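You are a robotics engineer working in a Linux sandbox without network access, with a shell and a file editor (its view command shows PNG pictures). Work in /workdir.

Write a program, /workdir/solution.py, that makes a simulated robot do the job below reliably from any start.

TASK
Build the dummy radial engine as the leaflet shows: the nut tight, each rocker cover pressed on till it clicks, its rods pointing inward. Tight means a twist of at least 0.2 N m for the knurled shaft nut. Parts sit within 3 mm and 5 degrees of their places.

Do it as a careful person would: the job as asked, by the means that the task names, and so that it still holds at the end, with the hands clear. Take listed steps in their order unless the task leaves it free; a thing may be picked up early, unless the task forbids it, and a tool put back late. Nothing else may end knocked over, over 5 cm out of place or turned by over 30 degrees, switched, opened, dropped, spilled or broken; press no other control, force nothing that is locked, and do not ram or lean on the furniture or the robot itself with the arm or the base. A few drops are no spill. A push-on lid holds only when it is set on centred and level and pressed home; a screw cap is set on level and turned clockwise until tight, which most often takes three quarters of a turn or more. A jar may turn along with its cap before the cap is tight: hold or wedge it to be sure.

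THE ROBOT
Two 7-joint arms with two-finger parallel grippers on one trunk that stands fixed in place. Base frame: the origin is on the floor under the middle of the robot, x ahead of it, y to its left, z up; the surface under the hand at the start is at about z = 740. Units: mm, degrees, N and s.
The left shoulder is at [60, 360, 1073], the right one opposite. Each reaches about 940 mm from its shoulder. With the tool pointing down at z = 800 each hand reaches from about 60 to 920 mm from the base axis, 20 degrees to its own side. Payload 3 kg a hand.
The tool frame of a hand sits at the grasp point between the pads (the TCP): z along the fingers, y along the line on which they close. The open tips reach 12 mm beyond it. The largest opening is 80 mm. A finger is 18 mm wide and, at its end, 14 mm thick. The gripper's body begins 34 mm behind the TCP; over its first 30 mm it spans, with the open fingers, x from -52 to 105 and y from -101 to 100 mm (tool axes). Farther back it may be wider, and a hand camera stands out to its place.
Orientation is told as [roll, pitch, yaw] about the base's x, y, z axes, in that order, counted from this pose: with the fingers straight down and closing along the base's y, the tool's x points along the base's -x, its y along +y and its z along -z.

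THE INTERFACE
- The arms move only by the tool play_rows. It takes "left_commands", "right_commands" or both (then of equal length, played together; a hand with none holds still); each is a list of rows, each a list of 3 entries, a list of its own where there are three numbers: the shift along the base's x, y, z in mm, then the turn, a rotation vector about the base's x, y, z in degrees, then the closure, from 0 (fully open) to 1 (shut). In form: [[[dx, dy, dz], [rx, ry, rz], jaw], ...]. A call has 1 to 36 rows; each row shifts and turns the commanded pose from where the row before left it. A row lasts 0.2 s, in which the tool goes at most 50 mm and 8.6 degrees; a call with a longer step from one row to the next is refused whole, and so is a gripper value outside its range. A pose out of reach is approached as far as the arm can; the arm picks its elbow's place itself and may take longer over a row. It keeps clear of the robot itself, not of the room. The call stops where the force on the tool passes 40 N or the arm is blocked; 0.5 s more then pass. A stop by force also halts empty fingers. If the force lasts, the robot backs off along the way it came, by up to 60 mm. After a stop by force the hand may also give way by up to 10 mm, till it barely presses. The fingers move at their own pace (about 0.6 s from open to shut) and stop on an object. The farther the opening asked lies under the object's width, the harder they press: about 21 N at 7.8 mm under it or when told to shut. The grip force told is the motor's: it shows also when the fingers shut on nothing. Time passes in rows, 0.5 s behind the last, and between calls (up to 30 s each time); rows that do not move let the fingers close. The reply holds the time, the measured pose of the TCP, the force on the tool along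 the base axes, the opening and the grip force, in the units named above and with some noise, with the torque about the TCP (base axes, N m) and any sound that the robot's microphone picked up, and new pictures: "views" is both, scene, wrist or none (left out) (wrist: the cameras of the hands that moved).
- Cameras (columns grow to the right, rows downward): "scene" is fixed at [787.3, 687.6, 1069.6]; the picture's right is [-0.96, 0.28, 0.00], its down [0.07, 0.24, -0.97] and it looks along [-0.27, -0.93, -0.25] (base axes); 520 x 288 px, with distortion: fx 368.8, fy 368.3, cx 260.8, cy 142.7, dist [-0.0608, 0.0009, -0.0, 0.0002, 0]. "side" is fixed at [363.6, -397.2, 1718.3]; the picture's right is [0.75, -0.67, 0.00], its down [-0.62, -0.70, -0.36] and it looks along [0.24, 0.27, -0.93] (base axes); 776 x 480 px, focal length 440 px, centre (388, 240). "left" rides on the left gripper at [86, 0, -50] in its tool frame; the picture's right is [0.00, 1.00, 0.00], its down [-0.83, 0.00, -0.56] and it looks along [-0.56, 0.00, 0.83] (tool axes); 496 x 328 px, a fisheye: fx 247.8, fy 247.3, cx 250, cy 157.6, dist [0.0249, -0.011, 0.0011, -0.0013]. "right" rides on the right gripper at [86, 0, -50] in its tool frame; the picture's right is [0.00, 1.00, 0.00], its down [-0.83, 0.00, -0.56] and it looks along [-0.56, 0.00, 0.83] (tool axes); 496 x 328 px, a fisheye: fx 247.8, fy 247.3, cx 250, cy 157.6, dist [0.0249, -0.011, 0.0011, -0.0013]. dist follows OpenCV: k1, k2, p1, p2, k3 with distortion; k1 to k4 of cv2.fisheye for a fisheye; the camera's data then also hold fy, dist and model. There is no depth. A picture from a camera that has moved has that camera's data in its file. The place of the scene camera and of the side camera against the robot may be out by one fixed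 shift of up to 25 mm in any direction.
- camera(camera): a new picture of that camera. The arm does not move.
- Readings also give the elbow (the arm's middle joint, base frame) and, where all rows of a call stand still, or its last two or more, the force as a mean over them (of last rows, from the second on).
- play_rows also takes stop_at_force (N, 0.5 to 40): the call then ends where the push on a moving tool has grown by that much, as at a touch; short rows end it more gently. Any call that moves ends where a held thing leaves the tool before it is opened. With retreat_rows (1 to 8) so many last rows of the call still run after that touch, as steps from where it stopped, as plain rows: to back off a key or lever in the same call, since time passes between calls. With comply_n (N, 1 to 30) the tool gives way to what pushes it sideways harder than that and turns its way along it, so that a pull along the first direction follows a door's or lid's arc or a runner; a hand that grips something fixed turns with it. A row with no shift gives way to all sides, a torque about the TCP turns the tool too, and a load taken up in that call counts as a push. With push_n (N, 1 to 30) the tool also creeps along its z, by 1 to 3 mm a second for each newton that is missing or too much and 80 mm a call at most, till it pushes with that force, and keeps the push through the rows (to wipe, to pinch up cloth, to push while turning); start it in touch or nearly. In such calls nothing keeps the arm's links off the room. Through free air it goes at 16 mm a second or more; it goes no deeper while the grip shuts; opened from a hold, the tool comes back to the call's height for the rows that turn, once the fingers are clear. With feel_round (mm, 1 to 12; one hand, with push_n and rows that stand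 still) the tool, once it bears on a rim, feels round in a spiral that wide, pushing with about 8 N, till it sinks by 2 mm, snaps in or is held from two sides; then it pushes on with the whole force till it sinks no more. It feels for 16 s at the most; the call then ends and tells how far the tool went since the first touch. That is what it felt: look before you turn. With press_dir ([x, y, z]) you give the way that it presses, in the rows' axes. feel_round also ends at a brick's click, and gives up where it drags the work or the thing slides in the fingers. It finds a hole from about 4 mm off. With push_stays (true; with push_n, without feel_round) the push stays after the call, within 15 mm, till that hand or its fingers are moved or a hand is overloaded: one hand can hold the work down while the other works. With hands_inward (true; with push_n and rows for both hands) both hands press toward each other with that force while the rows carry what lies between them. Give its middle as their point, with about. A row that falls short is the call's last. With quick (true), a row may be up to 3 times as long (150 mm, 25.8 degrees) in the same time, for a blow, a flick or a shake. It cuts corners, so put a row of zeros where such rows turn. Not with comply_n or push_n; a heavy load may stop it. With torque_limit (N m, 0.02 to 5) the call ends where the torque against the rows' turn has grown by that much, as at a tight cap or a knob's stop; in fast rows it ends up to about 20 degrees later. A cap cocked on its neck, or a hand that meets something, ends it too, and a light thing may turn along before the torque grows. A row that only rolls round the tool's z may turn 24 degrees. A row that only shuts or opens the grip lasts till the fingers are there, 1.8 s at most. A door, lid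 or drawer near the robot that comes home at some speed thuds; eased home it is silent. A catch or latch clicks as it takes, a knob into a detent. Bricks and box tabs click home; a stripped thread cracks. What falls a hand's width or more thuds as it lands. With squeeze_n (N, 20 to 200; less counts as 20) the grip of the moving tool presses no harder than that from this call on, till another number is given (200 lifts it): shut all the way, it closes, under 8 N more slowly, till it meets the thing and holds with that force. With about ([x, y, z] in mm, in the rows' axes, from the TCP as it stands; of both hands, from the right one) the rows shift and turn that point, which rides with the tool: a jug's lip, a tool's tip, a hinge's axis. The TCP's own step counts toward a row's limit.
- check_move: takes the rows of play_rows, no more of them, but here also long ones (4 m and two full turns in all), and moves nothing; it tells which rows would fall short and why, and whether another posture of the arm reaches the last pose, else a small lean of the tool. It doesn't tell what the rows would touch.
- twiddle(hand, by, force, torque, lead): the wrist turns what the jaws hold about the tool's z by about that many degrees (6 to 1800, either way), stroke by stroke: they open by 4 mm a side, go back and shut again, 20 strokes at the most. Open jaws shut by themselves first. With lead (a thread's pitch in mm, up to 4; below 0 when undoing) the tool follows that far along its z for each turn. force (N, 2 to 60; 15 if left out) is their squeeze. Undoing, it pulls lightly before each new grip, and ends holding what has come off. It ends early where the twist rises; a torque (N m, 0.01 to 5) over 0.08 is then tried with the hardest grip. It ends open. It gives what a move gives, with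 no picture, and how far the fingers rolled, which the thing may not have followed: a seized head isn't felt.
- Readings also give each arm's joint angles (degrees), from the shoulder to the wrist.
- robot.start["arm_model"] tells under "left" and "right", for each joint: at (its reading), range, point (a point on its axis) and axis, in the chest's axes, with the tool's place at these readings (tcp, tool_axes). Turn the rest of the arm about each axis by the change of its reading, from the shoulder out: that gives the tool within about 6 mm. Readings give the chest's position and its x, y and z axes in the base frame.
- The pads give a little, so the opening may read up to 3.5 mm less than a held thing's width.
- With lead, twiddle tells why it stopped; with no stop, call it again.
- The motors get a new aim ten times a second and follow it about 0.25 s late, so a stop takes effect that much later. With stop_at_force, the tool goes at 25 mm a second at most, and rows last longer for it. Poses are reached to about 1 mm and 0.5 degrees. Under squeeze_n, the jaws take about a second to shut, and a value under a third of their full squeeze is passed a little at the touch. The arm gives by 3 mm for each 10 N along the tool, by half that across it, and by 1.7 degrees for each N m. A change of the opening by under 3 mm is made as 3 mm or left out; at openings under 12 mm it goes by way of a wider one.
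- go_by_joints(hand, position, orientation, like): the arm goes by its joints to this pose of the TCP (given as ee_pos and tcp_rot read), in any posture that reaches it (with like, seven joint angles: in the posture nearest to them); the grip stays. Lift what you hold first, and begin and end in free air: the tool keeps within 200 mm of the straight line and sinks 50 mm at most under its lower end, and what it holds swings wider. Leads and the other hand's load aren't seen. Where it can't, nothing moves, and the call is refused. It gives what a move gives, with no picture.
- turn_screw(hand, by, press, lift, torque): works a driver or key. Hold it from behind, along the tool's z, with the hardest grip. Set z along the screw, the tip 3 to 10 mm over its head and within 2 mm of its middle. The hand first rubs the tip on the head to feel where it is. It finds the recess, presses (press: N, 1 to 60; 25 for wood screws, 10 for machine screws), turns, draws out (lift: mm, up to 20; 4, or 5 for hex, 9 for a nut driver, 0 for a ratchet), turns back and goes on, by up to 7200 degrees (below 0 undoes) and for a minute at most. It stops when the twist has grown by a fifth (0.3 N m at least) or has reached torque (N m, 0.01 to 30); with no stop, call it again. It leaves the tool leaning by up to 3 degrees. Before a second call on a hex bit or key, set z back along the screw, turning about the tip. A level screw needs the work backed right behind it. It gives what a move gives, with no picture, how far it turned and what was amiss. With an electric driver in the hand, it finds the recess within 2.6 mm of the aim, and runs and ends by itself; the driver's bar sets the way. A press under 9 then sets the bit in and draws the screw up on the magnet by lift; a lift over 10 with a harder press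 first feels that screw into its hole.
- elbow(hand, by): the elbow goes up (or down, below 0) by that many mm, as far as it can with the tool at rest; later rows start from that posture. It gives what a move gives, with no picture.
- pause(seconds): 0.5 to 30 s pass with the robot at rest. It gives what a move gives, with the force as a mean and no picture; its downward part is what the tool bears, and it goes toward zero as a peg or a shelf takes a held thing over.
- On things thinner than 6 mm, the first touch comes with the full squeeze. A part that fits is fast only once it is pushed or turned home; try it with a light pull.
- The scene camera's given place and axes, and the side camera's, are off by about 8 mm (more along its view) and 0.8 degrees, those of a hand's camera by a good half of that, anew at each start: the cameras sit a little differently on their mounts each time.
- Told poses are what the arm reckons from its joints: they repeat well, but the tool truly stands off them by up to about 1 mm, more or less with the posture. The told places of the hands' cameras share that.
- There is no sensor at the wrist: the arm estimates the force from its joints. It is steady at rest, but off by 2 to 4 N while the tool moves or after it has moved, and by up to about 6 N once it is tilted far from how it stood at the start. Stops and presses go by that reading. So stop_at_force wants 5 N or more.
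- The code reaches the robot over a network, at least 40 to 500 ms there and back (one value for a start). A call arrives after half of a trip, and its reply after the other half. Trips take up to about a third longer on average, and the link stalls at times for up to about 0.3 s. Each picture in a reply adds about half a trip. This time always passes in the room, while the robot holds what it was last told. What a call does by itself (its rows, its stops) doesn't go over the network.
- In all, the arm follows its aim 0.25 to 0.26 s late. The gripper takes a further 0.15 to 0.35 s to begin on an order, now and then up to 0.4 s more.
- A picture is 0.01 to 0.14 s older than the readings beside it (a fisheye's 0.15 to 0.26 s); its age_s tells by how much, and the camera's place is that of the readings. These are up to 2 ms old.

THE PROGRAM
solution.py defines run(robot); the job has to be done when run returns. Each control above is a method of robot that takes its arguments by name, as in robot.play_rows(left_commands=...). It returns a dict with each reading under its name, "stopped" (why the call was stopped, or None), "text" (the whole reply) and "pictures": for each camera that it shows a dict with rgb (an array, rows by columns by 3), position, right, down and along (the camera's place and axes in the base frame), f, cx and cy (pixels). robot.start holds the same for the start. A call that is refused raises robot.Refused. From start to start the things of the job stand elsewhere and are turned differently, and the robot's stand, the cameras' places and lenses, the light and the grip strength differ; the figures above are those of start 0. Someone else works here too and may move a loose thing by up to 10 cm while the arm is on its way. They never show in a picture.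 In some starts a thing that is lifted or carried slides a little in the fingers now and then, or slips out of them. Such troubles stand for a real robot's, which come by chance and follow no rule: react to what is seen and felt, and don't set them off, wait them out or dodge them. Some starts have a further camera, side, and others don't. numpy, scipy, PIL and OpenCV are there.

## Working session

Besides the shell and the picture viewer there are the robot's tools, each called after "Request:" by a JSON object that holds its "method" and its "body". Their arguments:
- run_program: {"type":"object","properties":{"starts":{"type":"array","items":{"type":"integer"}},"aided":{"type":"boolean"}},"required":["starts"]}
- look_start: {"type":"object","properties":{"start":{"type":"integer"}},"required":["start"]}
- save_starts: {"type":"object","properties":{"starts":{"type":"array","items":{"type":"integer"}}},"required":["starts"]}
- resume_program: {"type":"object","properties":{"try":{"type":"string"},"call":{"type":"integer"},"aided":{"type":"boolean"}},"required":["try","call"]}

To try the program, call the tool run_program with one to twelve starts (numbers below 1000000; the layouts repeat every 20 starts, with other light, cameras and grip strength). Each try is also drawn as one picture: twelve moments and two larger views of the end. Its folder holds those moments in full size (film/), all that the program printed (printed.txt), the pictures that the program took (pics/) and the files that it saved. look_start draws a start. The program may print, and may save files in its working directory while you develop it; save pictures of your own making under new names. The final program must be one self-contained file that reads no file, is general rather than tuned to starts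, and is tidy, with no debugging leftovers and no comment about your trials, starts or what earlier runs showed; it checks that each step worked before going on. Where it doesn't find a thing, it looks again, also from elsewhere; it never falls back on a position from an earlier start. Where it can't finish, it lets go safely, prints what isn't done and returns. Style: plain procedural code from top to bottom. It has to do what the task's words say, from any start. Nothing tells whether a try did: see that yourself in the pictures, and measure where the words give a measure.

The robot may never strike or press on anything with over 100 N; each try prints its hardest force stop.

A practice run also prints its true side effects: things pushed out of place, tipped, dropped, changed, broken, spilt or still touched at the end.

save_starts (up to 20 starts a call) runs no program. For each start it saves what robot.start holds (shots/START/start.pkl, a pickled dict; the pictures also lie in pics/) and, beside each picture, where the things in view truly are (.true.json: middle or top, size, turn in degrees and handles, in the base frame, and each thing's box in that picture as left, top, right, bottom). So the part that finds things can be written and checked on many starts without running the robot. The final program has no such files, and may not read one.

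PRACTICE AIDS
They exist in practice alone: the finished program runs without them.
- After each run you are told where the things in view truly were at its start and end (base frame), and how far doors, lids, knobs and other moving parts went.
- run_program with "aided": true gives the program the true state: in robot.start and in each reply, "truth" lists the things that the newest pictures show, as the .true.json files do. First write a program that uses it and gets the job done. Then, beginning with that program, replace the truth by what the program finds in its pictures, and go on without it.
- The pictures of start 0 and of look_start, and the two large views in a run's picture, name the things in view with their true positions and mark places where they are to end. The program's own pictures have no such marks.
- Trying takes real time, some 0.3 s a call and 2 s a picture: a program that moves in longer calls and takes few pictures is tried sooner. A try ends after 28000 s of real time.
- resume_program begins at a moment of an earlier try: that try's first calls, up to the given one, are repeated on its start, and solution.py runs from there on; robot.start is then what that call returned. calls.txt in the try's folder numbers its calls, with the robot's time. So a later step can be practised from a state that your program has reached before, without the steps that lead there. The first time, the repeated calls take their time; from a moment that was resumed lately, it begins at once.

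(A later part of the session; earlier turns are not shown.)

```bash
cd /workdir; cat src/c.py src/d.py
```

```text
# Choosing how to take a part

def open_seats(job, part):
    return [seat for seat in part.seats if not any(other is part and apart(seat, at) < 10 for other, at in job.mounted)]


def missing(job, part):
    """How many parts of this kind are neither mounted nor known to lie anywhere."""
    return len(open_seats(job, part)) - sum(item.part is part for item in job.loose)


def next_part(job):
    return next((part for part in KIT if open_seats(job, part)), None)


def set_mounted(job, mounted):
    job.mounted, job.engine = mounted, joined([(PLATE, np.eye(4))] + mounted)


def on_engine(job, item):
    return np.hypot(*(centre_of(item) - job.plate[:3, 3])[:2]) < 105


def effort(job, arm, points, tool, way, least_room=3.5):
    """How awkward it is for this arm to stand at tool with its fingers open; infinite where it can't."""
    room = clearance(job, points, tool, way.opening)
    if room < least_room or posture(job, arm, tool) is None:
        return np.inf
    failed = sum(alike(tool, grasp, 8) for grasp in job.failed_grasps)
    return way.cost + max(12 - room, 0) + np.hypot(*(tool[:2, 3] - arm.pivots[0, :2])) / 150 + 20 * failed


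def turned(part, place):
    """The poses that mean the same for this part."""
    return [place] if part.keyed else [place @ pose(yaw=yaw) for yaw in range(0, 360, 15)]


def release_pose(part, tool):
    """Over the shaft the palm stays above it, and the part slides the rest of the way by itself."""
    return tool if part.keyed else at_height(tool, max(tool[2, 3], TABLE + SHAFT_TOP + 4 - PALM))


def cheapest(options):
    """The first entry of the (cost, ...) tuples with the least finite cost, or None."""
    return min((option for option in options if option[0] < np.inf), key=lambda option: option[0], default=None)


def ways_to_seat(job, part, seat):
    """(cost, arm, hold, the part's pose on the plate) for each way to bring a part to this seat."""
    points = obstacles(job)
    ways = [cheapest((effort(job, arm, points, release_pose(part, job.plate @ at @ way.grasp), way, 1.5), arm, way, at)
                     for at in turned(part, seat)) for arm in job.arms for way in part.holds]
    return [way for way in ways if way]


def way_to_take(job, arm, item, way):
    """(cost, the item's pose as the hand takes it), or None."""
    points = obstacles(job, item)
    return cheapest((effort(job, arm, points, place @ way.grasp, way), place) for place in turned(item.part, item.place))


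def plan_mounting(job, part, items):
    """The best way to bring one of these items straight to an open seat, the most awkward seat first; or None."""
    items, takes = [item for item in items if item.part is part and tilt_of(item.place) < 8], {}
    seats = [ways_to_seat(job, part, seat) for seat in open_seats(job, part)]
    for ways in sorted(seats, key=lambda ways: -min([99] + [way[0] for way in ways])):
        plans = []
        for cost, arm, way, at in ways:
            for item in items:
                if (arm, item, way) not in takes:
                    takes[arm, item, way] = way_to_take(job, arm, item, way)
                take = takes[arm, item, way]
                if take:
                    plans.append((cost + take[0] + 2 * arm.parked,
                                  Record(arm=arm, item=item, way=way, start=take[1], seat=at)))
        if plans:
            return cheapest(plans)[1]
    return None


def releases(part, held):
    """(cost, the hand's pose over the table) for each lean at which it may let go, the best for standing the part up first."""
    corners, options = corners_of(hand_boxes(80)), []
    for pitch in range(-70, 87, 2):
        tool = pose(pitch=pitch)
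        hand, load = apply(tool, corners)[..., 2], apply(tool @ held, part.cloud)[:, 2].min()
        height, tilt = max(0.5 - load, 1.5 - hand.min(), 6 - hand[2:].min()), tilt_of(tool @ held)
        options.append((max(tilt - 20, 0) + 0.2 * tilt + 0.4 * (height + load), raised(tool, TABLE + height)))
    return sorted(options, key=lambda option: option[0])


def other_holds(job, item):
    """The ways to take this item as it lies, with the fingers closing level."""
    part, fallen = item.part, tilt_of(item.place) > 20
    own = apply(item.place, part.cloud)
    for frame, width in part.pinches:
        line = item.place @ frame
        if abs(line[2, 1]) > 0.5:
            continue
        level = pose(*line[:2, 3], max(line[2, 3] - 8, TABLE + 2), np.degrees(np.arctan2(-line[0, 1], line[1, 1])))
        askew = 30 * abs(line[2, 1]) + part.keyed * abs((yaw_of(frame) + 45) % 90 - 45) / 2 + max(width - 60, 0)
        for yaw in (0, 180):
            for pitch, back in ((0, 0), (-10, 0), (-20, 0), (-20, 3), (-20, 6), (20, 0), (40, 0)):
                way = hold(0, 0, width, yaw, pitch, back, askew)
                if clearance(job, own, level @ way.grasp, way.opening) > 1:
                    way.grasp = inv(item.place) @ level @ way.grasp
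                    way.cost += releases(part, inv(way.grasp))[0][0] if fallen else 0
                    yield way


def plan_fetching(job, items):
    """The best way to take one of these items in any hold, so as to lay it down better; or None."""
    plans = []
    for item in items:
        points = obstacles(job, item)
        plans += [(effort(job, arm, points, item.place @ way.grasp, way, 2), Record(arm=arm, item=item, way=way, start=item.place, seat=None))
                  for way in other_holds(job, item) for arm in job.arms]
    best = cheapest(plans)


def free_place(job, arm):
    """The hand's pose for laying its load down on the mat, best so that the part can then go to an open seat."""
    load, points = arm.load, obstacles(job)
    onward = [option for seat in open_seats(job, load.part) for option in ways_to_seat(job, load.part, seat)]
    spots = np.stack(np.meshgrid(*(np.arange(low + 50, high - 49, 25) for low, high in job.mat.T)), -1).reshape(-1, 2)
    spots = spots[spots[:, 1] > job.wall + 150]
    room = np.array([np.linalg.norm(points[:, :2] - spot, axis=1).min() for spot in spots])
    spots = spots[np.argsort(0.1 * np.linalg.norm(spots - (480, 0), axis=1) - np.minimum(room, 110))][:25]
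    for _, release in releases(load.part, load.held)[::5]:
        fallback = None
        for spot in spots:
            near = points[np.linalg.norm(points[:, :2] - spot, axis=1) < 70, :2]
            for yaw in range(0, 360, 45):
                tool = pose(*spot, 0, yaw) @ release
                item = Record(part=load.part, place=tool @ load.held)
                gap = np.linalg.norm(apply(item.place, load.part.cloud[::5])[:, None, :2] - near, axis=-1).min(initial=99)
                if gap > 12 and effort(job, arm, points, tool, load.way) < np.inf:
                    if tilt_of(item.place) > 8 or any(way_to_take(job, taker, item, way) for _, taker, way, _ in onward):
                        return tool
                    fallback = tool if fallback is None else fallback
        if fallback is not None:
            return fallback
    raise RuntimeError(f"there is no room to lay the {load.part.name} down")
# Looking the bench over

def look_past_load(job, arm, goal):
    travel(job, arm, goal)
    arm.jaw = 1.0 if arm.load else 0.0
    view = look(arm, goal)
    if arm.load:
        blank_out(view, apply(view.tool @ arm.load.held, arm.load.part.cloud), view.free)
    return view


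def look_from_first(job, arm, goals):
    """A list with the picture from the first of these poses that the arm can take up, if there is one."""
    points = obstacles(job)
    for goal in goals:
        if clearance(job, points, goal, 80) > 15 and posture(job, arm, goal) is not None:
            return [look_past_load(job, arm, goal)]
    return []


def survey_views(job):
    """Pictures of the whole mat and its surroundings, from other places each time; the arm with a load goes last."""
    views, middle = [], job.mat[:, 1].mean()
    shift = pose(*[(0, 0, 0), (30, 40, 0), (-30, -30, 30), (0, 60, 60)][job.surveys % 4])
    job.surveys += 1
    for arm in sorted(job.arms, key=lambda arm: arm.load is not None):
        inner, outer = (middle + 130, middle + 310) if arm.side > 0 else (middle - 90, max(middle - 250, job.wall + 160))
        for ahead, y, pitch in ((60, outer, 20), (260, outer, 8), (260, inner, 8), (60, inner, 20)):
            wish = shift @ pose(job.mat[0, 0] + ahead, y, TABLE + 260, pitch=pitch) @ pose(86, 0, -50)
            views += look_from_first(job, arm, [pose(-back) @ wish for back in range(0, 200, 20)])
    return views


def views_around(job, arm, centre):
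    """Yields close pictures of this point from several sides."""
    toward = (arm.pivots[0] - centre) * [1, 1, 0]
    for yaw, height, x, y in ((0, 165, -10, 70), (0, 125, 20, -70), (90, 155, 10, 60), (90, 125, 30, -50),
                              (180, 125, 20, -60), (180, 165, -10, 60)):
        wish = pose(*centre + (0, 0, height), -arm.side * yaw) @ pose(x, y)
        yield from look_from_first(job, arm, [pose(*toward / np.linalg.norm(toward) * back) @ wish for back in range(0, 120, 20)])


def read_room(job):
    """Finds the mat and what the hands must keep clear of. Returns the pictures that it took."""
    views = [look_past_load(job, arm, pose(430, arm.side * 250, TABLE + 280, pitch=15)) for arm in job.arms]
    job.mat = find_mat(overhead(views))
    job.wall = find_wall(overhead(views), job.mat)
    near = survey_views(job)
    top = overhead(views + near)
    job.mat = find_mat(top)
    job.wall, job.leaflet, job.clutter = find_wall(top, job.mat), find_leaflet(top, job.mat), find_clutter(top, job.mat)
    job.leaflet_foot = job.leaflet[:, 0].min(initial=1000)
    return near


def locate_engine(job, views):
    job.plate, quality = find_engine(views, job.mat, job.engine)
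    if quality < 0.5:
        raise Mishap("the engine is not in sight")


def locate_parts(job, views):
    """Notes the loose parts that stand where they were known to; returns the others, which want a closer look."""
    for view in views:
        view.camera = view.told @ job.arms[HANDS.index(view.hand)].mount
    carried = [arm.load.part for arm in job.arms if arm.load]
    found = find_parts(views, [part for part in KIT for _ in open_seats(job, part)[carried.count(part):]], job.plate)
    job.loose = [item for item in found if not job.begun or any(
        other.part is item.part and any(alike(place, other.place, 8) for place in turned(item.part, item.place))
        for other in job.loose)]
    for item in found:
        job.clutter = job.clutter[np.linalg.norm(job.clutter[:, :2] - centre_of(item)[:2], axis=1) > 60]
    return [item for item in found if item not in job.loose]


def fit_mount(views, plate):
    """How the camera truly sits, from views of the bare plate; with the plate's pose and the misfit in pixels."""
    matches = []
    for view in views:
        points, normal, weight, _ = seen_edges(view, PLATE, view.plate)
        uv = project(view, apply(view.plate, points))
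        offset, strength = edge_offsets(view, uv, normal, 1.5)
        matches.append((view, points, normal, (uv * normal).sum(1) + offset, np.sqrt(weight * strength / 4)))

    def misfit(x):
        errors = [x / [10, 10, 10, 1, 1, 1, 50, 50, 50]]
        for view, points, normal, measured, trust in matches:
            view.camera = view.told @ nudge(x[:6])
            uv = project(view, apply(plate @ pose(x[6], x[7], 0, x[8]), points))
            errors.append(trust * ((uv * normal).sum(1) - measured))
        return np.concatenate(errors)

    result = least_squares(misfit, np.zeros(9), loss="soft_l1", f_scale=0.3)
    x = result.x
    return nudge(x[:6]), plate @ pose(x[6], x[7], 0, x[8]), np.abs(result.fun[9:]).sum() / sum(m[4].sum() for m in matches)


def calibrate(job, arm):
    """Measures the hand camera's place by looking at the bare plate from several sides."""
    views = []
    for view in views_around(job, arm, job.plate[:3, 3]):
        view.plate, quality = fit(view, PLATE, job.plate, (20, 20, 8, 0, 0, 3), (5, 5, 5, 1, 1, 2))
        if quality < 0.55:
            raise Mishap("the plate is not where it was")
        views.append(view)
    if len(views) < 4:
        raise RuntimeError(f"the {arm.hand} arm cannot look at the plate from all sides")
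    mount, plate, misfit = fit_mount(views, job.plate)
    if misfit > 0.8:
        raise Mishap("the views of the plate do not agree")
    arm.mount, job.plate, arm.calibrated = mount, plate, True


def see_engine(job, view):
    """The engine's pose as this view shows it."""
    plate, quality = fit(view, job.engine, job.plate, (7, 7, 0, 0, 0, 12), (3, 3, 1, 0.15, 0.15, 4))
    if quality < 0.5:
        raise Mishap("the engine is not where it was")
    job.plate = pose(*plate[:2, 3], TABLE, yaw_of(plate))
    return plate


def see_seat(job, view, part, seat):
    """Where this seat is; a cover's seat goes by the head of its cylinder."""
    place = at_height(see_engine(job, view) @ seat, TABLE + seat[2, 3])
    if part is COVER:
        head = pose(z=COVER.seats[0][2, 3] - DECK)
        cylinder, quality = fit(view, CYLINDER, place @ inv(head), (1.5, 1.5, 0, 0, 0, 1.5), (1, 1, 0, 0, 0, 1))
        place = cylinder @ head if quality > CYLINDER.sure else place
    return pose(*place[:3, 3], yaw_of(place))


def is_home(part, seat, place):
    """Whether a part at this place sits on this seat; a cover may still want pressing and the nut may be run down."""
    error = between(np.eye(4), inv(seat) @ place)
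    return (np.hypot(*error[:2]) < 3 and -9 < error[2] < (5.5 if part is COVER else 3)
            and tilt_of(place) < 6 and abs(error[5]) * part.keyed < 6)


def see_seated(view, part, seat):
    """The part's pose if this view shows it home on this seat, else None."""
    home, quality = fit(view, part, seat, (1.5, 1.5, 0, 0, 0, 1.5), (1, 1, 0.5, 0.3, 0.3, 1))
    span = (4, 4, 4, 0, 8, 6) if part.keyed else (2, 2, 8, 0, 0, 0)
    astray, better = fit(view, part, raised(seat, span[2]), span, (3, 3, 4, 4, 4, 4))
    if better > quality + 0.08:
        home, quality = astray, better
    return home if quality > part.sure + 0.05 * (part is CYLINDER) and is_home(part, seat, home) else None


def close_views(job, spot):
    """Pictures of this spot from several sides, by the arm that is nearer, or by both if that gives too few."""
    views = []
    for arm in sorted(job.arms, key=lambda arm: np.linalg.norm(spot - arm.pivots[0]) + 100 * arm.parked):
        if len(views) < 4:
            views += views_around(job, arm, spot - (0, 0, 8))
    return views


def clearest(views, spot, count):
    around = spot + box(-20, 20, -20, 20, 0, 0)
    return sorted(views, key=lambda view: np.linalg.norm(view.camera[:3, 3] - spot)
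                  / (sample(view.free, project(view, around)).mean() + 0.01))[:count]


def inspect_seats(job, part):
    """Strikes those parts of this kind off the mounted ones that are no longer home. Returns its pictures."""
    views, kept = close_views(job, job.plate[:3, 3] + (0, 0, 40)), []
    for view in views:
        view.plate = fit(view, job.engine, job.plate, (7, 7, 0, 0, 0, 6), (3, 3, 1, 0.15, 0.15, 4))[0]
    for other, seat in job.mounted:
        near = clearest(views, apply(job.plate @ seat, other.middle), 3)
        if other is not part or sum(see_seated(view, part, view.plate @ seat) is not None for view in near) >= 2:
            kept.append((other, seat))
    set_mounted(job, kept)
    return views


def known_pieces(job, part):
    """Sets of points whose hulls cover the known things that may show this part's colour."""
    things = [(HUB, job.plate)] + [(other, job.plate @ seat) for other, seat in job.mounted]
    things += [(item.part, item.place) for item in job.loose]
    fixtures = np.vstack([job.leaflet, job.clutter])[::7, None] + box(-8, 8, -30, 30, -48, 8)
    return list(np.maximum(fixtures, (0, -np.inf, TABLE))) + [
        apply(place, other.point[other.owner == piece]) for other, place in things
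        if part.colour in (other.colour, "grey") for piece in np.unique(other.owner)]


def seek(job, part, spot):
    """Looks closely for a part that lies any way up near this spot and notes it. Tells whether it is there."""
    views, known = close_views(job, spot), known_pieces(job, part)
    if len(views) < 2:
        return False
    spot = next(likely_spots(views, part, known, [(*spot[:2] - 45, TABLE + 2), (*spot[:2] + 45, spot[2] + 35)], 3), spot)
    place, quality = find_fallen(clearest(views, spot, 4), part, known, spot)
    if quality < part.sure + 0.1:
        spot = apply(place, part.core.mean(0))
        place, quality = max((place, quality), find_fallen(clearest(views, spot, 4), part, known, spot), key=lambda t: t[1])
    item = Record(part=part, place=place)
    taken = [centre_of(other) for other in job.loose] + [
        apply(job.plate @ seat, other.middle) for other, seat in job.mounted if other is part]
    if quality < part.sure or any(np.linalg.norm(centre_of(item) - centre) < 8 for centre in taken):
        return False
    seats = [seat for seat in open_seats(job, part) if is_home(part, job.plate @ seat, place)]
    if seats:
        set_mounted(job, job.mounted + [(part, seats[0])])
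        job.unpressed = job.unpressed or part is COVER
    else:
        if tilt_of(place) < 5 and abs(place[2, 3] - TABLE) < 2.5:
            item.place = pose(*place[:2, 3], TABLE, yaw_of(place))
        job.loose.append(item)
    return True


def hunt(job, part, views, leads):
    """Seeks the missing parts of this kind at these spots, and then wherever the pictures show their colour."""
    bench = [(job.mat[0, 0] - 30, job.wall, TABLE + 2), (*job.mat[1] + (170, 230), TABLE + 95)]
    tried = []
    while missing(job, part) and len(tried) < len(leads) + 4:
        spots = chain(leads, likely_spots(views, part, known_pieces(job, part), bench, 5))
        spot = next((spot for spot in spots if all(np.linalg.norm(spot - other) > 25 for other in tried)), None)
        if spot is None:
            return
        tried.append(spot)
        seek(job, part, spot)
```

```bash
cd /workdir; cat src/e.py src/f.py; cat wrap.txt; cat collect.txt
```

```text
# Handling the parts

def pick(job, plan):
    """Closes the fingers on the part. Returns False, with its new place noted, where it no longer lies as planned."""
    arm, item, way, part = plan.arm, plan.item, plan.way, plan.item.part
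    standing, goal = tilt_of(plan.start) < 0.1, plan.start @ way.grasp
    travel(job, arm, goal)
    arm.jaw = 1 - way.opening / 80
    job.failed_grasps.append(goal)
    place, quality = fit_lying(look(arm, raised(goal, 75)), part, plan.start,
                               (10, 10, 0, 0, 0, 180) if standing else (3, 3, 0, 0, 0, 4))
    if quality < part.sure - 0.2 * (not standing):
        raise Mishap(f"a {part.name} is not where it was")
    item.place, goal = place, place @ way.grasp
    if abs(between(plan.start, place)[5]) > 8 or clearance(job, obstacles(job, item), goal, way.opening) < 1:
        return False
    job.begun = True
    job.loose.remove(item)
    if not (move(arm, raised(goal, 45)) and move(arm, goal, pace=4, stop_at_force=10)):
        raise Mishap(f"the hand met something on its way to a {part.name}")
    set_opening(arm, 0)
    if not min(way.width - 4.5, 12 if part is COVER else 99) < arm.opening < way.width + 4:
        set_opening(arm, way.opening)
        raise Mishap(f"the fingers did not close well on a {part.name}")
    job.failed_grasps.pop()
    arm.load = Record(part=part, way=way, held=inv(way.grasp), opening=arm.opening)
    return True


def let_go(arm):
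    opening, arm.load = arm.load.way.opening, None
    set_opening(arm, opening)


def lay_down(job, arm):
    """Puts the load on a free place of the mat, as nearly upright as its hold allows."""
    part, held, goal = arm.load.part, arm.load.held, free_place(job, arm)
    travel(job, arm, goal)
    move(arm, at_height(goal, arm.aim[2, 3]), raised(goal, min(20, arm.aim[2, 3] - goal[2, 3])))
    move(arm, goal, pace=4, stop_at_force=8)
    let_go(arm)
    place = goal @ held
    if tilt_of(place) < 8:
        job.loose.append(Record(part=part, place=pose(*place[:2, 3], TABLE, yaw_of(place))))
    elif not seek(job, part, np.r_[apply(place, part.middle)[:2], TABLE + 12]):
        raise Mishap(f"a {part.name} is not where it was tipped")


def see_load(arm, view):
    """Measures how the part lies in the fingers, and leaves it out of later fits in the view."""
    load = arm.load
    start = view.tool @ load.held
    axes = [1, 0, 2, 4, 3, 5] if abs(load.held[0, 0]) < 0.7 else range(6)
    place, quality = fit(view, load.part, start, np.take((2.5, 1.5, 1, 0, 0, 0), axes), np.take((1, 1, 0.5, 0.3, 0.5, 0.5), axes))
    slid, better = fit(view, load.part, start, np.take((5, 2, 8, 0, 18, 0), axes), np.take((1.5, 1, 4, 1, 6, 1), axes))
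    if better > quality + 0.08 or (apart(start, place) > 2.5 and better > quality - 0.03):
        place, quality = slid, better
    load.held = inv(view.tool) @ place
    if quality < load.part.sure - 0.1:
        raise Mishap(f"the {load.part.name} does not lie well in the fingers")
    blank_out(view, apply(place, load.part.cloud), view.free)


def enter(arm, part, goal):
    """Lowers the part onto its pegs, stud, boss or shaft, circling a little if it rests on them."""
    deep, turns = raised(goal, part.entry - 7), np.radians(np.arange(0, 361, 30))
    move(arm, at_height(goal, arm.aim[2, 3]), raised(goal, min(part.entry + 28, arm.aim[2, 3] - goal[2, 3])), pace=25)
    move(arm, deep, pace=3, stop_at_force=20)
    if arm.tool[2, 3] - goal[2, 3] > part.entry + 12:
        raise Mishap(f"something is in the way of the {part.name}")
    for radius in (1.2, 2.2, None):
        if arm.tool[2, 3] - goal[2, 3] < (2.2 if part.keyed else part.entry - 2):
            return True
        if radius and arm.tool[2, 3] - goal[2, 3] < part.entry + 2.5:
            move(arm, *[pose(radius * np.cos(a), radius * np.sin(a)) @ deep @ pose(yaw=radius * np.sin(2 * a) * part.keyed)
                        for a in turns], deep)
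    return False


def insert(job, arm, seat):
    """Brings the load to its seat and lets go of it there. Returns the seat's pose, or None if it won't go on."""
    load, part, clicks = arm.load, arm.load.part, arm.clicks
    travel(job, arm, job.plate @ seat @ inv(load.held))
    hover = raised(job.plate @ seat @ inv(load.held), part.entry + 18)
    hover = at_height(hover, max(hover[2, 3], arm.aim[2, 3]))
    for _ in range(3):
        view = look(arm, hover)
        see_load(arm, view)
        place = see_seat(job, view, part, seat)
        goal = place @ inv(load.held)
        rest = release_pose(part, raised(goal, -1))
        if tilt_of(load.held @ load.way.grasp) > 12 or clearance(job, obstacles(job), release_pose(part, goal), load.way.opening) < 0.5:
            break
        if enter(arm, part, goal):
            if part is COVER and arm.clicks == clicks:
                move(arm, raised(goal, -22 / STIFFNESS), pace=3)
                move(arm, raised(goal, -1))
            elif rest[2, 3] < arm.aim[2, 3] - 1:
                move(arm, rest, stop_at_force=10)
            let_go(arm)
            return place
        hover = raised(goal, part.entry + 25)
    return None


def press_cover(arm, place):
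    """Presses the cover with the shut fingertips till it clicks, and tells whether it did."""
    clicks = arm.clicks
    top = pose(*place[:2, 3], TABLE + COVER.seats[0][2, 3] + 24, yaw_of(place) + 90 * round(between(place, arm.aim)[5] / 90))
    arm.jaw = 1.0
    move(arm, at_height(top, arm.aim[2, 3]), settle=3)
    move(arm, raised(top, 10))
    for force in (22, 34):
        if arm.clicks == clicks:
            move(arm, raised(top, -force / STIFFNESS), pace=3)
    move(arm, raised(top, 30))
    return arm.clicks > clicks


def plan_step(job, part):
    """The next thing to take: what lies loose on the engine, else a part of this kind, else what lies in its way."""
    items = [item for item in job.loose if on_engine(job, item)] or [item for item in job.loose if item.part is part]
    neighbours = [other for other in job.loose if other not in items
                  and any(np.linalg.norm(centre_of(other) - centre_of(item)) < 80 for item in items)]
    plan = plan_mounting(job, part, items) or plan_fetching(job, items) or plan_fetching(job, neighbours)
    if not plan:
        raise Mishap(f"no {part.name} can be taken")
    return plan


def mount_one(job, part):
    """Takes one step toward one more part of this kind on the engine."""
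    plan = plan_step(job, part)
    if not pick(job, plan):
        return
    arm, clicks = plan.arm, plan.arm.clicks
    seat = None if plan.seat is None else insert(job, arm, plan.seat)
    if seat is None:
        lay_down(job, arm)
        return
    seen = see_seated(look(arm, raised(arm.tool, 45)), part, seat)
    if seen is not None:
        set_mounted(job, job.mounted + [(part, plan.seat)])
        if part is COVER and arm.clicks == clicks and not press_cover(arm, seen):
            job.unpressed = True
    elif not seek(job, part, apply(seat, part.core.mean(0))):
        raise Mishap(f"the {part.name} is not on its seat")


def press_all_covers(job):
    """Goes over every cover once more, since one of them may not have clicked."""
    for seat in COVER.seats:
        ways = ways_to_seat(job, COVER, seat)
        if not ways:
            raise RuntimeError("a rocker cover is out of reach")
        _, arm, way, _ = cheapest(ways)
        view = look_past_load(job, arm, raised(job.plate @ seat @ way.grasp, 60))
        press_cover(arm, see_seat(job, view, COVER, seat))
    job.unpressed = False


def tighten_nut(job):
    """Runs the nut down and turns on till the fingers skid over its knurl, which shows in their opening."""
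    grip, options = TABLE + SHAFT_TOP + 0.5, []
    for arm in job.arms:
        for yaw in range(-180, 180, 10):
            angles = posture(job, arm, pose(*job.plate[:2, 3], grip, yaw))
            if angles is not None:
                options.append((abs(angles[6] - arm.limits[:, 6].mean()) - 5 * arm.strength, arm, yaw))
    if not options:
        raise RuntimeError("the nut is out of reach")
    _, arm, yaw = cheapest(options)
    view = look_past_load(job, arm, pose(*job.plate[:2, 3], grip + 45, yaw))
    middle = pose(*see_seat(job, view, NUT, NUT.seats[0])[:2, 3], grip, yaw)
    if not (move(arm, raised(middle, 25)) and move(arm, middle, stop_at_force=10)):
        raise Mishap("the hand met something on its way to the nut")
    skids = 0
    for _ in range(18):
        arm.jaw = 0.45
        play(arm, still(arm, 1) + rows_through(arm, [middle, middle @ pose(yaw=110)], 35, 23))
        arm.jaw = 1.0
        play(arm, still(arm, 2) + rows_through(arm, [middle, middle @ pose(yaw=-85)], 35, 23))
        openings = [arm.opening]
        for turn in (-92.5, -100, -107.5):
            move(arm, middle @ pose(yaw=turn))
            openings.append(arm.opening)
        if min(openings) < 22:
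            raise Mishap("the nut is not between the fingers")
        skids = skids + 1 if np.ptp(openings) > 0.35 else 0
        if skids == 3:
            break
    set_opening(arm, 80)
    view, down = look(arm, raised(arm.aim, 45)), pose(z=NUT_DOWN)
    set_mounted(job, [(part, down if part is NUT else seat) for part, seat in job.mounted])
    if skids < 3 or see_seated(view, NUT, see_seat(job, view, NUT, down)) is None:
        raise Mishap("the nut has not run down tight")
    job.tight = True
# The job

def look_over(job):
    """Finds the engine and the loose parts anew, and measures the cameras' places if that is still to do."""
    views = read_room(job) if job.mat is None else survey_views(job)
    locate_engine(job, views)
    for arm in job.arms:
        if not arm.calibrated:
            calibrate(job, arm)
    doubtful = locate_parts(job, views)
    for arm in job.arms:
        if arm.load:
            lay_down(job, arm)
    if job.begun and any(missing(job, part) for part in KIT):
        views += inspect_seats(job, next_part(job))
    for part in KIT:
        hunt(job, part, views, [centre_of(item) for item in doubtful if item.part is part])


def build(job):
    for part in KIT:
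        for _ in range(3 * len(part.seats) + 5):
            if open_seats(job, part):
                mount_one(job, part)
        if open_seats(job, part):
            raise Mishap(f"a {part.name} would not go on")
        if part is NUT and not job.tight:
            tighten_nut(job)
    if job.unpressed:
        press_all_covers(job)


def work(job):
    for _ in range(MOST_SURVEYS):
        try:
            look_over(job)
            build(job)
            return
        except Mishap as mishap:
            print("Looking again:", mishap)
    raise RuntimeError("too much went wrong")


def withdraw(job):
    """Puts down what a hand still holds and takes both hands clear."""
    for arm in sorted(job.arms, key=lambda arm: arm.parked):
        try:
            if arm.load:
                lay_down(job, arm)
        except (Mishap, RuntimeError) as trouble:
            print("While putting a part down:", trouble)
        try:
            park(job, arm)
        except (Mishap, RuntimeError) as trouble:
            print("While taking a hand clear:", trouble)


def run(robot):
    job = Record(arms=[make_arm(robot, hand) for hand in HANDS], mat=None, plate=None, wall=-1000.0, leaflet_foot=1000.0,
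                 leaflet=np.zeros((0, 3)), clutter=np.zeros((0, 3)), loose=[], failed_grasps=[], surveys=0, begun=False,
                 tight=False, unpressed=False)
    set_mounted(job, [])
    try:
        work(job)
    except (RuntimeError, robot.Refused) as trouble:
        print("Stopping:", trouble)
    withdraw(job)
    undone = [f"{len(open_seats(job, part))} x {part.name} not mounted" for part in KIT if open_seats(job, part)]
    undone += ["the nut is not tight"] * (not job.tight) + ["a rocker cover may not have clicked"] * job.unpressed
    print("Not done: " + "; ".join(undone) if undone else "The engine is built.")


_run = run


def run(robot):
    import os, pickle, sys, time, traceback
    np.set_printoptions(linewidth=250, suppress=True, precision=2)
    offline = type(robot).__name__ == "Taped"
    log = sys.stdout if offline else open("log.txt", "w", buffering=1)
    tape = open(os.devnull if offline else "tape.pkl", "wb")
    old = REPLAY_HERE
    G = globals()
    state = dict(n=0, quiet=0, job=None)

    def say(*a):
        print(*a, file=log)

    class Proxy:
        Refused = robot.Refused
        start = old[0][2] if old else robot.start

        def __getattr__(self, name):
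            def call(**kw):
                state["n"] += 1
                n = state["n"]
                try:
                    r = old[n][2] if n < len(old) else getattr(robot, name)(**kw)
                except robot.Refused as x:
                    say("REFUSED", name, kw.get("position"), kw.get("orientation"), x)
                    state["n"] -= 1
                    raise
                pickle.dump((name, kw, r), tape); tape.flush()
                h = kw.get("hand") or ("left" if "left_commands" in kw else "right")
                heard = [l for l in r["text"].split("\n") if l.startswith("heard")]
                say(f"#{n} {r['clock']} {h[0]}{'J' if name[0] == 'g' else len(kw.get(h + '_commands', []))}", r[h + "_ee_pos"], r[h + "_tcp_rot"], "op", r[h + "_opening"],
                    r[h + "_grasp_force"], "F", r[h + "_force"], "T", r[h + "_wrist_torque"][2], "PIC" if r.get("pictures") else "", "STOP " + r["stopped"] if r["stopped"] else "", *heard,
                    *([np.round(r[h + "_joint angles"]).astype(int).tolist()] if name[0] == "g" else []))
                return r
            return call
    pickle.dump(("start", {}, Proxy.start), tape)

    def patch(name, after, quiet=0):
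        f = G[name]
        def g(*a, **k):
            state["quiet"] += quiet
            try:
                r = f(*a, **k)
            finally:
                state["quiet"] -= quiet
            after(r, *a, **k)
            return r
        G[name] = g

    def on_fit(r, view, part, place, span, slack=None):
        if not state["quiet"]:
            say("   fit", getattr(part, "name", "engine"), "q %.2f" % r[1], between(np.eye(4), inv(place) @ r[0]), "at", r[0][:3, 3], "%.1f" % yaw_of(r[0]))
            if offline:
                robot.fits.append((state["n"], view, part, r[0], r[1], view.free.copy()))
    patch("fit", on_fit)
    patch("fit_lying", on_fit, 1)
    patch("see_seated", lambda r, view, part, place: say("   SEATED", part.name, r if r is None else between(np.eye(4), inv(place) @ r)))
    patch("find_fallen", lambda r, views, part, known, spot: (say("FALLEN", part.name, "q %.2f" % r[1], "spot", spot, "at", apply(r[0], part.core.mean(0)), Rotation.from_matrix(r[0][:3, :3]).as_euler("xyz", True).round(), "tilt %.0f" % tilt_of(r[0])), offline and robot.fits.append((state["n"], views[0], part, r[0], r[1], views[0].free))))
    patch("seek", lambda r, job, part, spot: say("SEEK", part.name, spot, r))
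    patch("swing_height", lambda r, job, arm, *a: arm.load and say("   carry", r - TABLE))
    patch("free_place", lambda r, job, arm: say("FREE", r[:3, 3], Rotation.from_matrix(r[:3, :3]).as_euler("xyz", True).round(), "tilt %.0f" % tilt_of(r @ arm.load.held), "fall %.0f" % (apply(r @ arm.load.held, arm.load.part.cloud)[:, 2].min() - TABLE)))
    patch("find_parts", lambda r, *a: say("PARTS", [(i.part.name[:3], *i.place[:2, 3].round().astype(int).tolist(), round(yaw_of(i.place)), round(float(i.quality), 2), *([round(tilt_of(i.place))] if tilt_of(i.place) > 1 else [])) for i in r]), 1)
    patch("find_engine", lambda r, *a: say("ENGINE", r[0][:2, 3], round(yaw_of(r[0])), r[1]), 1)
    patch("fit_mount", lambda r, *a: say("MOUNT", between(np.eye(4), r[0]), r[1][:2, 3], round(yaw_of(r[1]), 1), "misfit %.2f" % r[2]))
    patch("read_room", lambda r, job: say("ROOM", job.mat.ravel(), job.wall, job.leaflet_foot, np.ptp(job.leaflet[job.leaflet[:, 2] == TABLE, 1]) if len(job.leaflet) else None, len(job.clutter)))
    def on_plan(r, job, part, *a):
        if r:
            say("PLAN", r.item.part.name, r.arm.hand, "hold", r.item.part.holds.index(r.way) if r.seat is not None else Rotation.from_matrix((r.start @ r.way.grasp)[:3, :3]).as_euler("xyz", True).round(), "cost %.0f" % r.way.cost, "tilt %.0f" % tilt_of(r.start), "from", r.start[:3, 3], round(yaw_of(r.start)),
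                "seat %d" % round(yaw_of(r.seat) / SLOT) if r.seat is not None else "RELAY")
    patch("plan_mounting", on_plan)
    patch("plan_fetching", on_plan)
    patch("set_mounted", lambda r, job, m: (state.update(job=job), say("MOUNTED", len(m))))
    patch("enter", lambda r, arm, part, goal: say("ENTER", part.name, r, "height %.1f" % (arm.tool[2, 3] - goal[2, 3]), "err", between(goal, arm.tool)[[0, 1, 5]]))
    def shout(*a):
        say("SAY", *a)
        if not offline:
            sys.stdout.write(f"#{state['n']} " + " ".join(map(str, a)) + "\n")
    G["print"] = lambda *a, **k: __import__("builtins").print(*a, **k) if k else shout(*a)
    t = time.process_time()
    try:
        _run(Proxy())
    except Exception:
        if offline:
            raise
        shout(traceback.format_exc()[-600:])
    say("END cpu %.0f" % (time.process_time() - t))
def work(job):
    import os, pickle
    number = int(os.getcwd().split("start")[-1])
    rng = np.random.default_rng(number)
    out = open("drops.pkl", "wb")
    G = globals()
    plain = make_view
    def keep(*a):
        view = plain(*a); view.raw = a
        return view
    G["make_view"] = keep
    look_over(job)

    def mount(part, n):
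        while len(part.seats) - len(open_seats(job, part)) < n:
            try:
                mount_one(job, part)
            except Mishap as m:
                print("mishap", m)
                look_over(job)

    def drop(part, where):
        try:
            for _ in range(3):
                items = [i for i in job.loose if i.part is part]
                plan = plan_mounting(job, part, items) or plan_fetching(job, items)
                if not plan:
                    return
                if pick(job, plan):
                    break
            else:
                return
            arm = plan.arm
            for _ in range(200):
                if where == "engine":
                    spot = apply(job.plate @ pose(yaw=rng.uniform(0, 360)), (rng.uniform(15, 105), 0, 0))
                elif where == "part":
                    spot = centre_of(job.loose[rng.integers(len(job.loose))]) + rng.normal(0, 12, 3)
                else:
                    spot = np.r_[rng.uniform(job.mat[0] + 60, job.mat[1] - 60), 0]
                    if np.hypot(*(spot - job.plate[:3, 3])[:2]) < 130:
                        continue
                goal = pose(*spot[:2], CRUISE - rng.choice([0, 0, 40]), rng.uniform(-180, 180)) @ pose(*-plan.way.grasp[:3, 3]) @ plan.way.grasp
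                run_up = pose(yaw=rng.uniform(0, 360))[:3, 0] * 45 * (rng.random() < 0.65)
                a, b = pose(*-3.0 * run_up) @ goal, pose(*2.0 * run_up) @ goal
                if all(posture(job, arm, g) is not None and apart(staging(job, g), at_height(g, CRUISE)) < 1 for g in (a, goal, b)):
                    break
            travel(job, arm, a)
            move(arm, a)
            arm.load = None
            rows = [[run_up.tolist(), [0, 0, 0], 1.0 if i < 1 else 0.0] for i in range(5)]
            play(arm, rows)
            arm.aim, arm.jaw = arm.tool, 0.0
        except Mishap as m:
            print("mishap", m)
            if plan.item in job.loose:
                job.loose.remove(plan.item)
                return
            arm, spot, run_up = plan.arm, plan.arm.tool[:3, 3], np.zeros(3)
        centre = job.plate[:3, 3] + (0, 0, 30) if where == "engine" else np.r_[spot[:2], TABLE]
        try:
            views = list(views_around(job, arm, centre))
        except Mishap as m:
            print("mishap", m)
            return
        print("DROP", part.name, where, spot[:2].round(), np.linalg.norm(run_up).round())
        pickle.dump(dict(kind=KIT.index(part), where=where, spot=spot, centre=centre, views=[v.raw for v in views], plate=job.plate,
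                         mounted=[(KIT.index(p), s) for p, s in job.mounted], loose=[(KIT.index(i.part), i.place) for i in job.loose],
                         mat=job.mat, wall=job.wall, leaflet=job.leaflet, clutter=job.clutter), out)
        out.flush()

    scene = number % 4
    if scene == 0:
        mount(CYLINDER, 3)
        for where in ("engine", "part", "engine", "engine"):
            drop(CYLINDER, where)
        for part, where in ((HOUSING, "mat"), (RING, "part"), (NUT, "mat"), (CRANKCASE, "part"), (COVER, "part"), (COVER, "mat"), (COVER, "part"), (COVER, "mat")):
            drop(part, where)
    elif scene == 1:
        mount(CYLINDER, 5)
        for part in (CYLINDER, CYLINDER, NUT, HOUSING, COVER, COVER, RING, CRANKCASE):
            drop(part, "engine")
    elif scene == 2:
        for part in KIT[:4]:
            mount(part, len(part.seats))
        drop(NUT, "engine")
        mount(COVER, 2)
        for _ in range(5):
            drop(COVER, "engine")
    else:
        for where in ("mat", "part", "engine"):
            drop(CYLINDER, where) if where != "engine" else mount(CYLINDER, 4)
        drop(CYLINDER, "engine")
        for part, where in ((CRANKCASE, "engine"), (HOUSING, "part"), (NUT, "part"), (RING, "mat"), (COVER, "engine"), (COVER, "mat"), (COVER, "engine")):
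            drop(part, where)
    globals()["make_view"] = plain
    job.final = survey_views(job)
```

```bash
cd /workdir; cat tplan.py; echo ------; cat tf.py; echo ------; cat drops.py; echo -----; cat rp.py; echo ----
```

```text
from off import *
from multiprocessing import Pool
class R: pass
def mkjob(s):
    F,V,tr=survey_set(s); r=R(); r.start=pickle.load(open(f'shots/{s}/start.pkl','rb'))
    top=overhead(F+V); mat=find_mat(top); L=find_leaflet(top,mat)
    E,q=find_engine(V,mat,PLATE)
    K=find_parts(V,[p for p in KIT for _ in p.seats],E)
    C=find_clutter(top,mat)
    for i in K: C=C[np.linalg.norm(C[:,:2]-centre_of(i)[:2],axis=1)>60]
    return dict(mat=mat,wall=find_wall(top,mat),L=L,C=C,E=E,K=[(KIT.index(i.part),i.place) for i in K],start={k:v for k,v in r.start.items() if k!='pictures'})
def one(s):
    d=D[s]; r=R(); r.start=d['start']; t=time.time()
    job=Record(arms=[make_arm(r,h) for h in HANDS],mat=d['mat'],wall=d['wall'],fixtures=np.vstack([d['L'],d['C']]),leaflet_foot=d['L'][:,0].min(),plate=d['E'],engine=PLATE,mounted=[],loose=[Record(part=KIT[k],place=p,failures=0) for k,p in d['K']])
    mounted=[(PLATE,np.eye(4))]; out=f'{s} n{len(job.loose)} '; worst=99; low=[]
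    def leg(arm,goal):
        nonlocal worst
        for a in job.arms:
            if a is not arm and not a.parked: leg2(a,pose(*PARKING[a.side])); a.parked=True
        leg2(arm,goal); arm.parked=False
    def leg2(arm,goal):
        nonlocal worst
        q=posture(job,arm,goal); pts=obstacles(job)
        for x in np.linspace(arm.angles,q,15):
            T=forward(arm,x)[0]; c=clearance(job,pts,T,60); worst=min(worst,c); low.append(T[2,3]-TABLE)
        arm.angles=q
    job.surveys=0; main.look_past_load=lambda job,arm,goal:goal
    out+=str([len(list(views_around(job,a,job.plate[:3,3]))) for a in job.arms])+str(len(survey_views(job)))
    for part in KIT:
        out+=' '+part.name[:3]+':'
        for n in range(20):
            if not open_seats(job,part): break
            items=[i for i in job.loose if i.part is part]
            p=plan_mounting(job,part,items)
            if p:
                leg(p.arm,p.start@p.way.grasp); job.loose.remove(p.item); leg(p.arm,job.plate@p.seat@p.way.grasp)
                set_mounted(job,job.mounted+[(part,pose(z=80) if part is NUT else p.seat)])
                out+=p.arm.hand[0]+str(part.holds.index(p.way))
            else:
                p=plan_fetching(job,items)
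                if not p: out+='STUCK'; break
                leg(p.arm,p.start@p.way.grasp); job.loose.remove(p.item); p.arm.load=Record(part=part,way=p.way,held=inv(p.way.grasp))
                tool=free_place(job,p.arm); p.item.place=at_height(tool@p.arm.load.held,TABLE); p.arm.load=None; leg(p.arm,tool); job.loose.append(p.item)
                out+=f'[{p.arm.hand[0]} c{p.way.cost:.0f} t{tilt_of(p.way.grasp):.0f} {p.start[1,3]-job.wall:.0f}]'
    return out+f' t{time.time()-t:.0f} path{worst:.0f} low{min(low):.0f}'
if __name__=='__main__':
    if not os.path.exists('jobs.pkl'):
        with Pool(2) as p: pickle.dump(p.map(mkjob,range(20)),open('jobs.pkl','wb'))
    D=pickle.load(open('jobs.pkl','rb'))
    with Pool(2) as p:
        for o in p.imap(one,range(20)): print(o,flush=True)
------
from drops import *
import itertools
from multiprocessing import Pool
LEAF=lambda d: Record(colour='any',point=d['leaflet'][::7],owner=np.zeros(len(d['leaflet'][::7]),int))
def scene(run):
    cv2.setNumThreads(1)
    D=drops(); extra=[]; out=[]; ims=[]
    for i,d in enumerate(D):
        if d['run']!=run: continue
        t=time.time(); V=[make_view(*r) for r in d['views']]; part=KIT[d['kind']]
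        things=[(HUB,d['plate'])]+[(KIT[k],d['plate']@s) for k,s in d['mounted']]+[(KIT[k],p) for k,p in d['loose']]+extra
        known=[apply(at,o.point[o.owner==k]) for o,at in things if o.colour==part.colour for k in np.unique(o.owner)]+[(d['leaflet'][::7,None]+[(-8,-30,0),(-8,30,0)]).reshape(-1,3)]
        c=d['centre']; ax=[np.arange(max(c[0]-180,d['mat'][0,0]-20),c[0]+180,4.),np.arange(c[1]-220,c[1]+220,4.),np.arange(TABLE+2,TABLE+90,4.)]
        S=list(itertools.islice(likely_spots(V,part,known,ax),3)); t1=time.time()
        if not S: print(i,'none'); continue
        for n,s in enumerate(S):
            W=sorted(V,key=lambda v:np.linalg.norm(v.camera[:3,3]-s)/(sample(v.free,project(v,s+box(-20,20,-20,20,0,0))).mean()+.01))[:4]
            F=find_fallen(W,part,known,s); q=np.array([f[1] for f in F]); k=q.argmax(); p=F[k][0]
            if q[k]>part.sure-.07: break
            print('  miss',i,s,q[k])
        S[0]=s
        other=[f[1] for f in F if (np.linalg.norm(between(p,f[0])[3:]) if part.keyed else np.degrees(np.arccos(min(1,p[:3,2]@f[0][:3,2]))))>25]
        print(i,part.name,'spots',len(S),S[0],'off',apply(p,part.core.mean(0))-S[0],'q %.2f rank %d other %.2f'%(q[k],np.flatnonzero(q>q[k]-.02)[0],max(other,default=0)),'tilt %.0f low %.1f'%(tilt_of(p),apply(p,part.point)[:,2].min()-TABLE),'t %.0f %.0f'%(t1-t,time.time()-t1),flush=True)
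        if q[k]>.4: extra.append((part,p))
        out.append((i,p,q[k],[draw(v,part,p,190,text=f'{i} {q[k]:.2f}') for v in W[:2]]))
    return out
if __name__=='__main__':
    with Pool(2) as p: R=sum(p.map(scene,['021_start40','021_start22','021_start43'],1),[])
    sheet(sum([r[3] for r in R],[]),'v/m1.png',10); pickle.dump([r[:3] for r in R],open('fallen.pkl','wb'))
------
from off import *
def drops(runs=('021_start40','021_start22','021_start43')):
    D=[]
    for r in runs:
        f=open(f'runs/{r}/drops.pkl','rb')
        while True:
            try: D.append(pickle.load(f)); D[-1]['run']=r
            except EOFError: break
    return D
if __name__=='__main__':
    D=drops(); ims=[]
    for i,d in enumerate(D):
        print(i,d['run'],KIT[d['kind']].name,d['where'],len(d['views']))
        p=d['views'][0][0]; im=(255*(p['rgb'][::-1,::-1,::-1]/255.)**0.8).astype(np.uint8).copy(); cv2.putText(im,f"{i} {KIT[d['kind']].name}",(5,18),0,0.6,(0,255,255),2); ims.append(im)
    sheet(ims[:12],'v/m1.png',4); sheet(ims[12:],'v/m2.png',4)
-----
"""Offline replay of a tape with the current source (or the run's own with own=True)."""
from off import *
import io,contextlib
class End(BaseException): pass
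def tape(run):
    f=open(f'/workdir/runs/{run}/tape.pkl','rb'); T=[]
    while True:
        try: T.append(pickle.load(f))
        except Exception: return T
def replay(run,upto=10**6,own=False):
    T=tape(run)
    class Taped:
        offline=True; Refused=KeyError; start=T[0][2]; fits=[]; n=0
        def __getattr__(s,name):
            def call(**kw):
                s.n+=1
                if s.n>=min(len(T),upto+1) or T[s.n][0]!=name: raise End()
                return T[s.n][2]
            return call
    src=open(f'/workdir/runs/{run}/solution.py').read().split('\n\n\n_run = run')[0]+'\n' if own else open('/workdir/main.py').read()
    G={'__name__':'x'}; exec(src+open('/workdir/wrap.txt').read().replace('REPLAY_HERE','[]'),G); r=Taped(); out=io.StringIO()
    with contextlib.redirect_stdout(out):
        try: G['run'](r)
        except End: pass
    r.log=out.getvalue(); r.G=G
    return r
def fitsheet(r,sel,out='v/m1.png',size=260,cols=6):
    ims=[]
    for n,v,part,pl,q,free in r.fits:
        if sel(n,getattr(part,'name','engine'),q):
            v.free=free; ims.append(draw(v,part,pl,size,text=f"#{n} {getattr(part,'name','engine')[:3]} {q:.2f}"))
    sheet(ims,out,cols); print(len(ims))
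def pics(run,ns,out='v/m1.png',cols=3):
    T=tape(run); ims=[]
    for n in ns:
        for p in T[n][2]['pictures'].values():
            im=(255*(p['rgb'][::-1,::-1,::-1]/255.)**0.8).astype(np.uint8).copy(); cv2.putText(im,str(n),(5,18),0,0.6,(255,255,255),2); ims.append(im)
    sheet(ims,out,cols)
----
```

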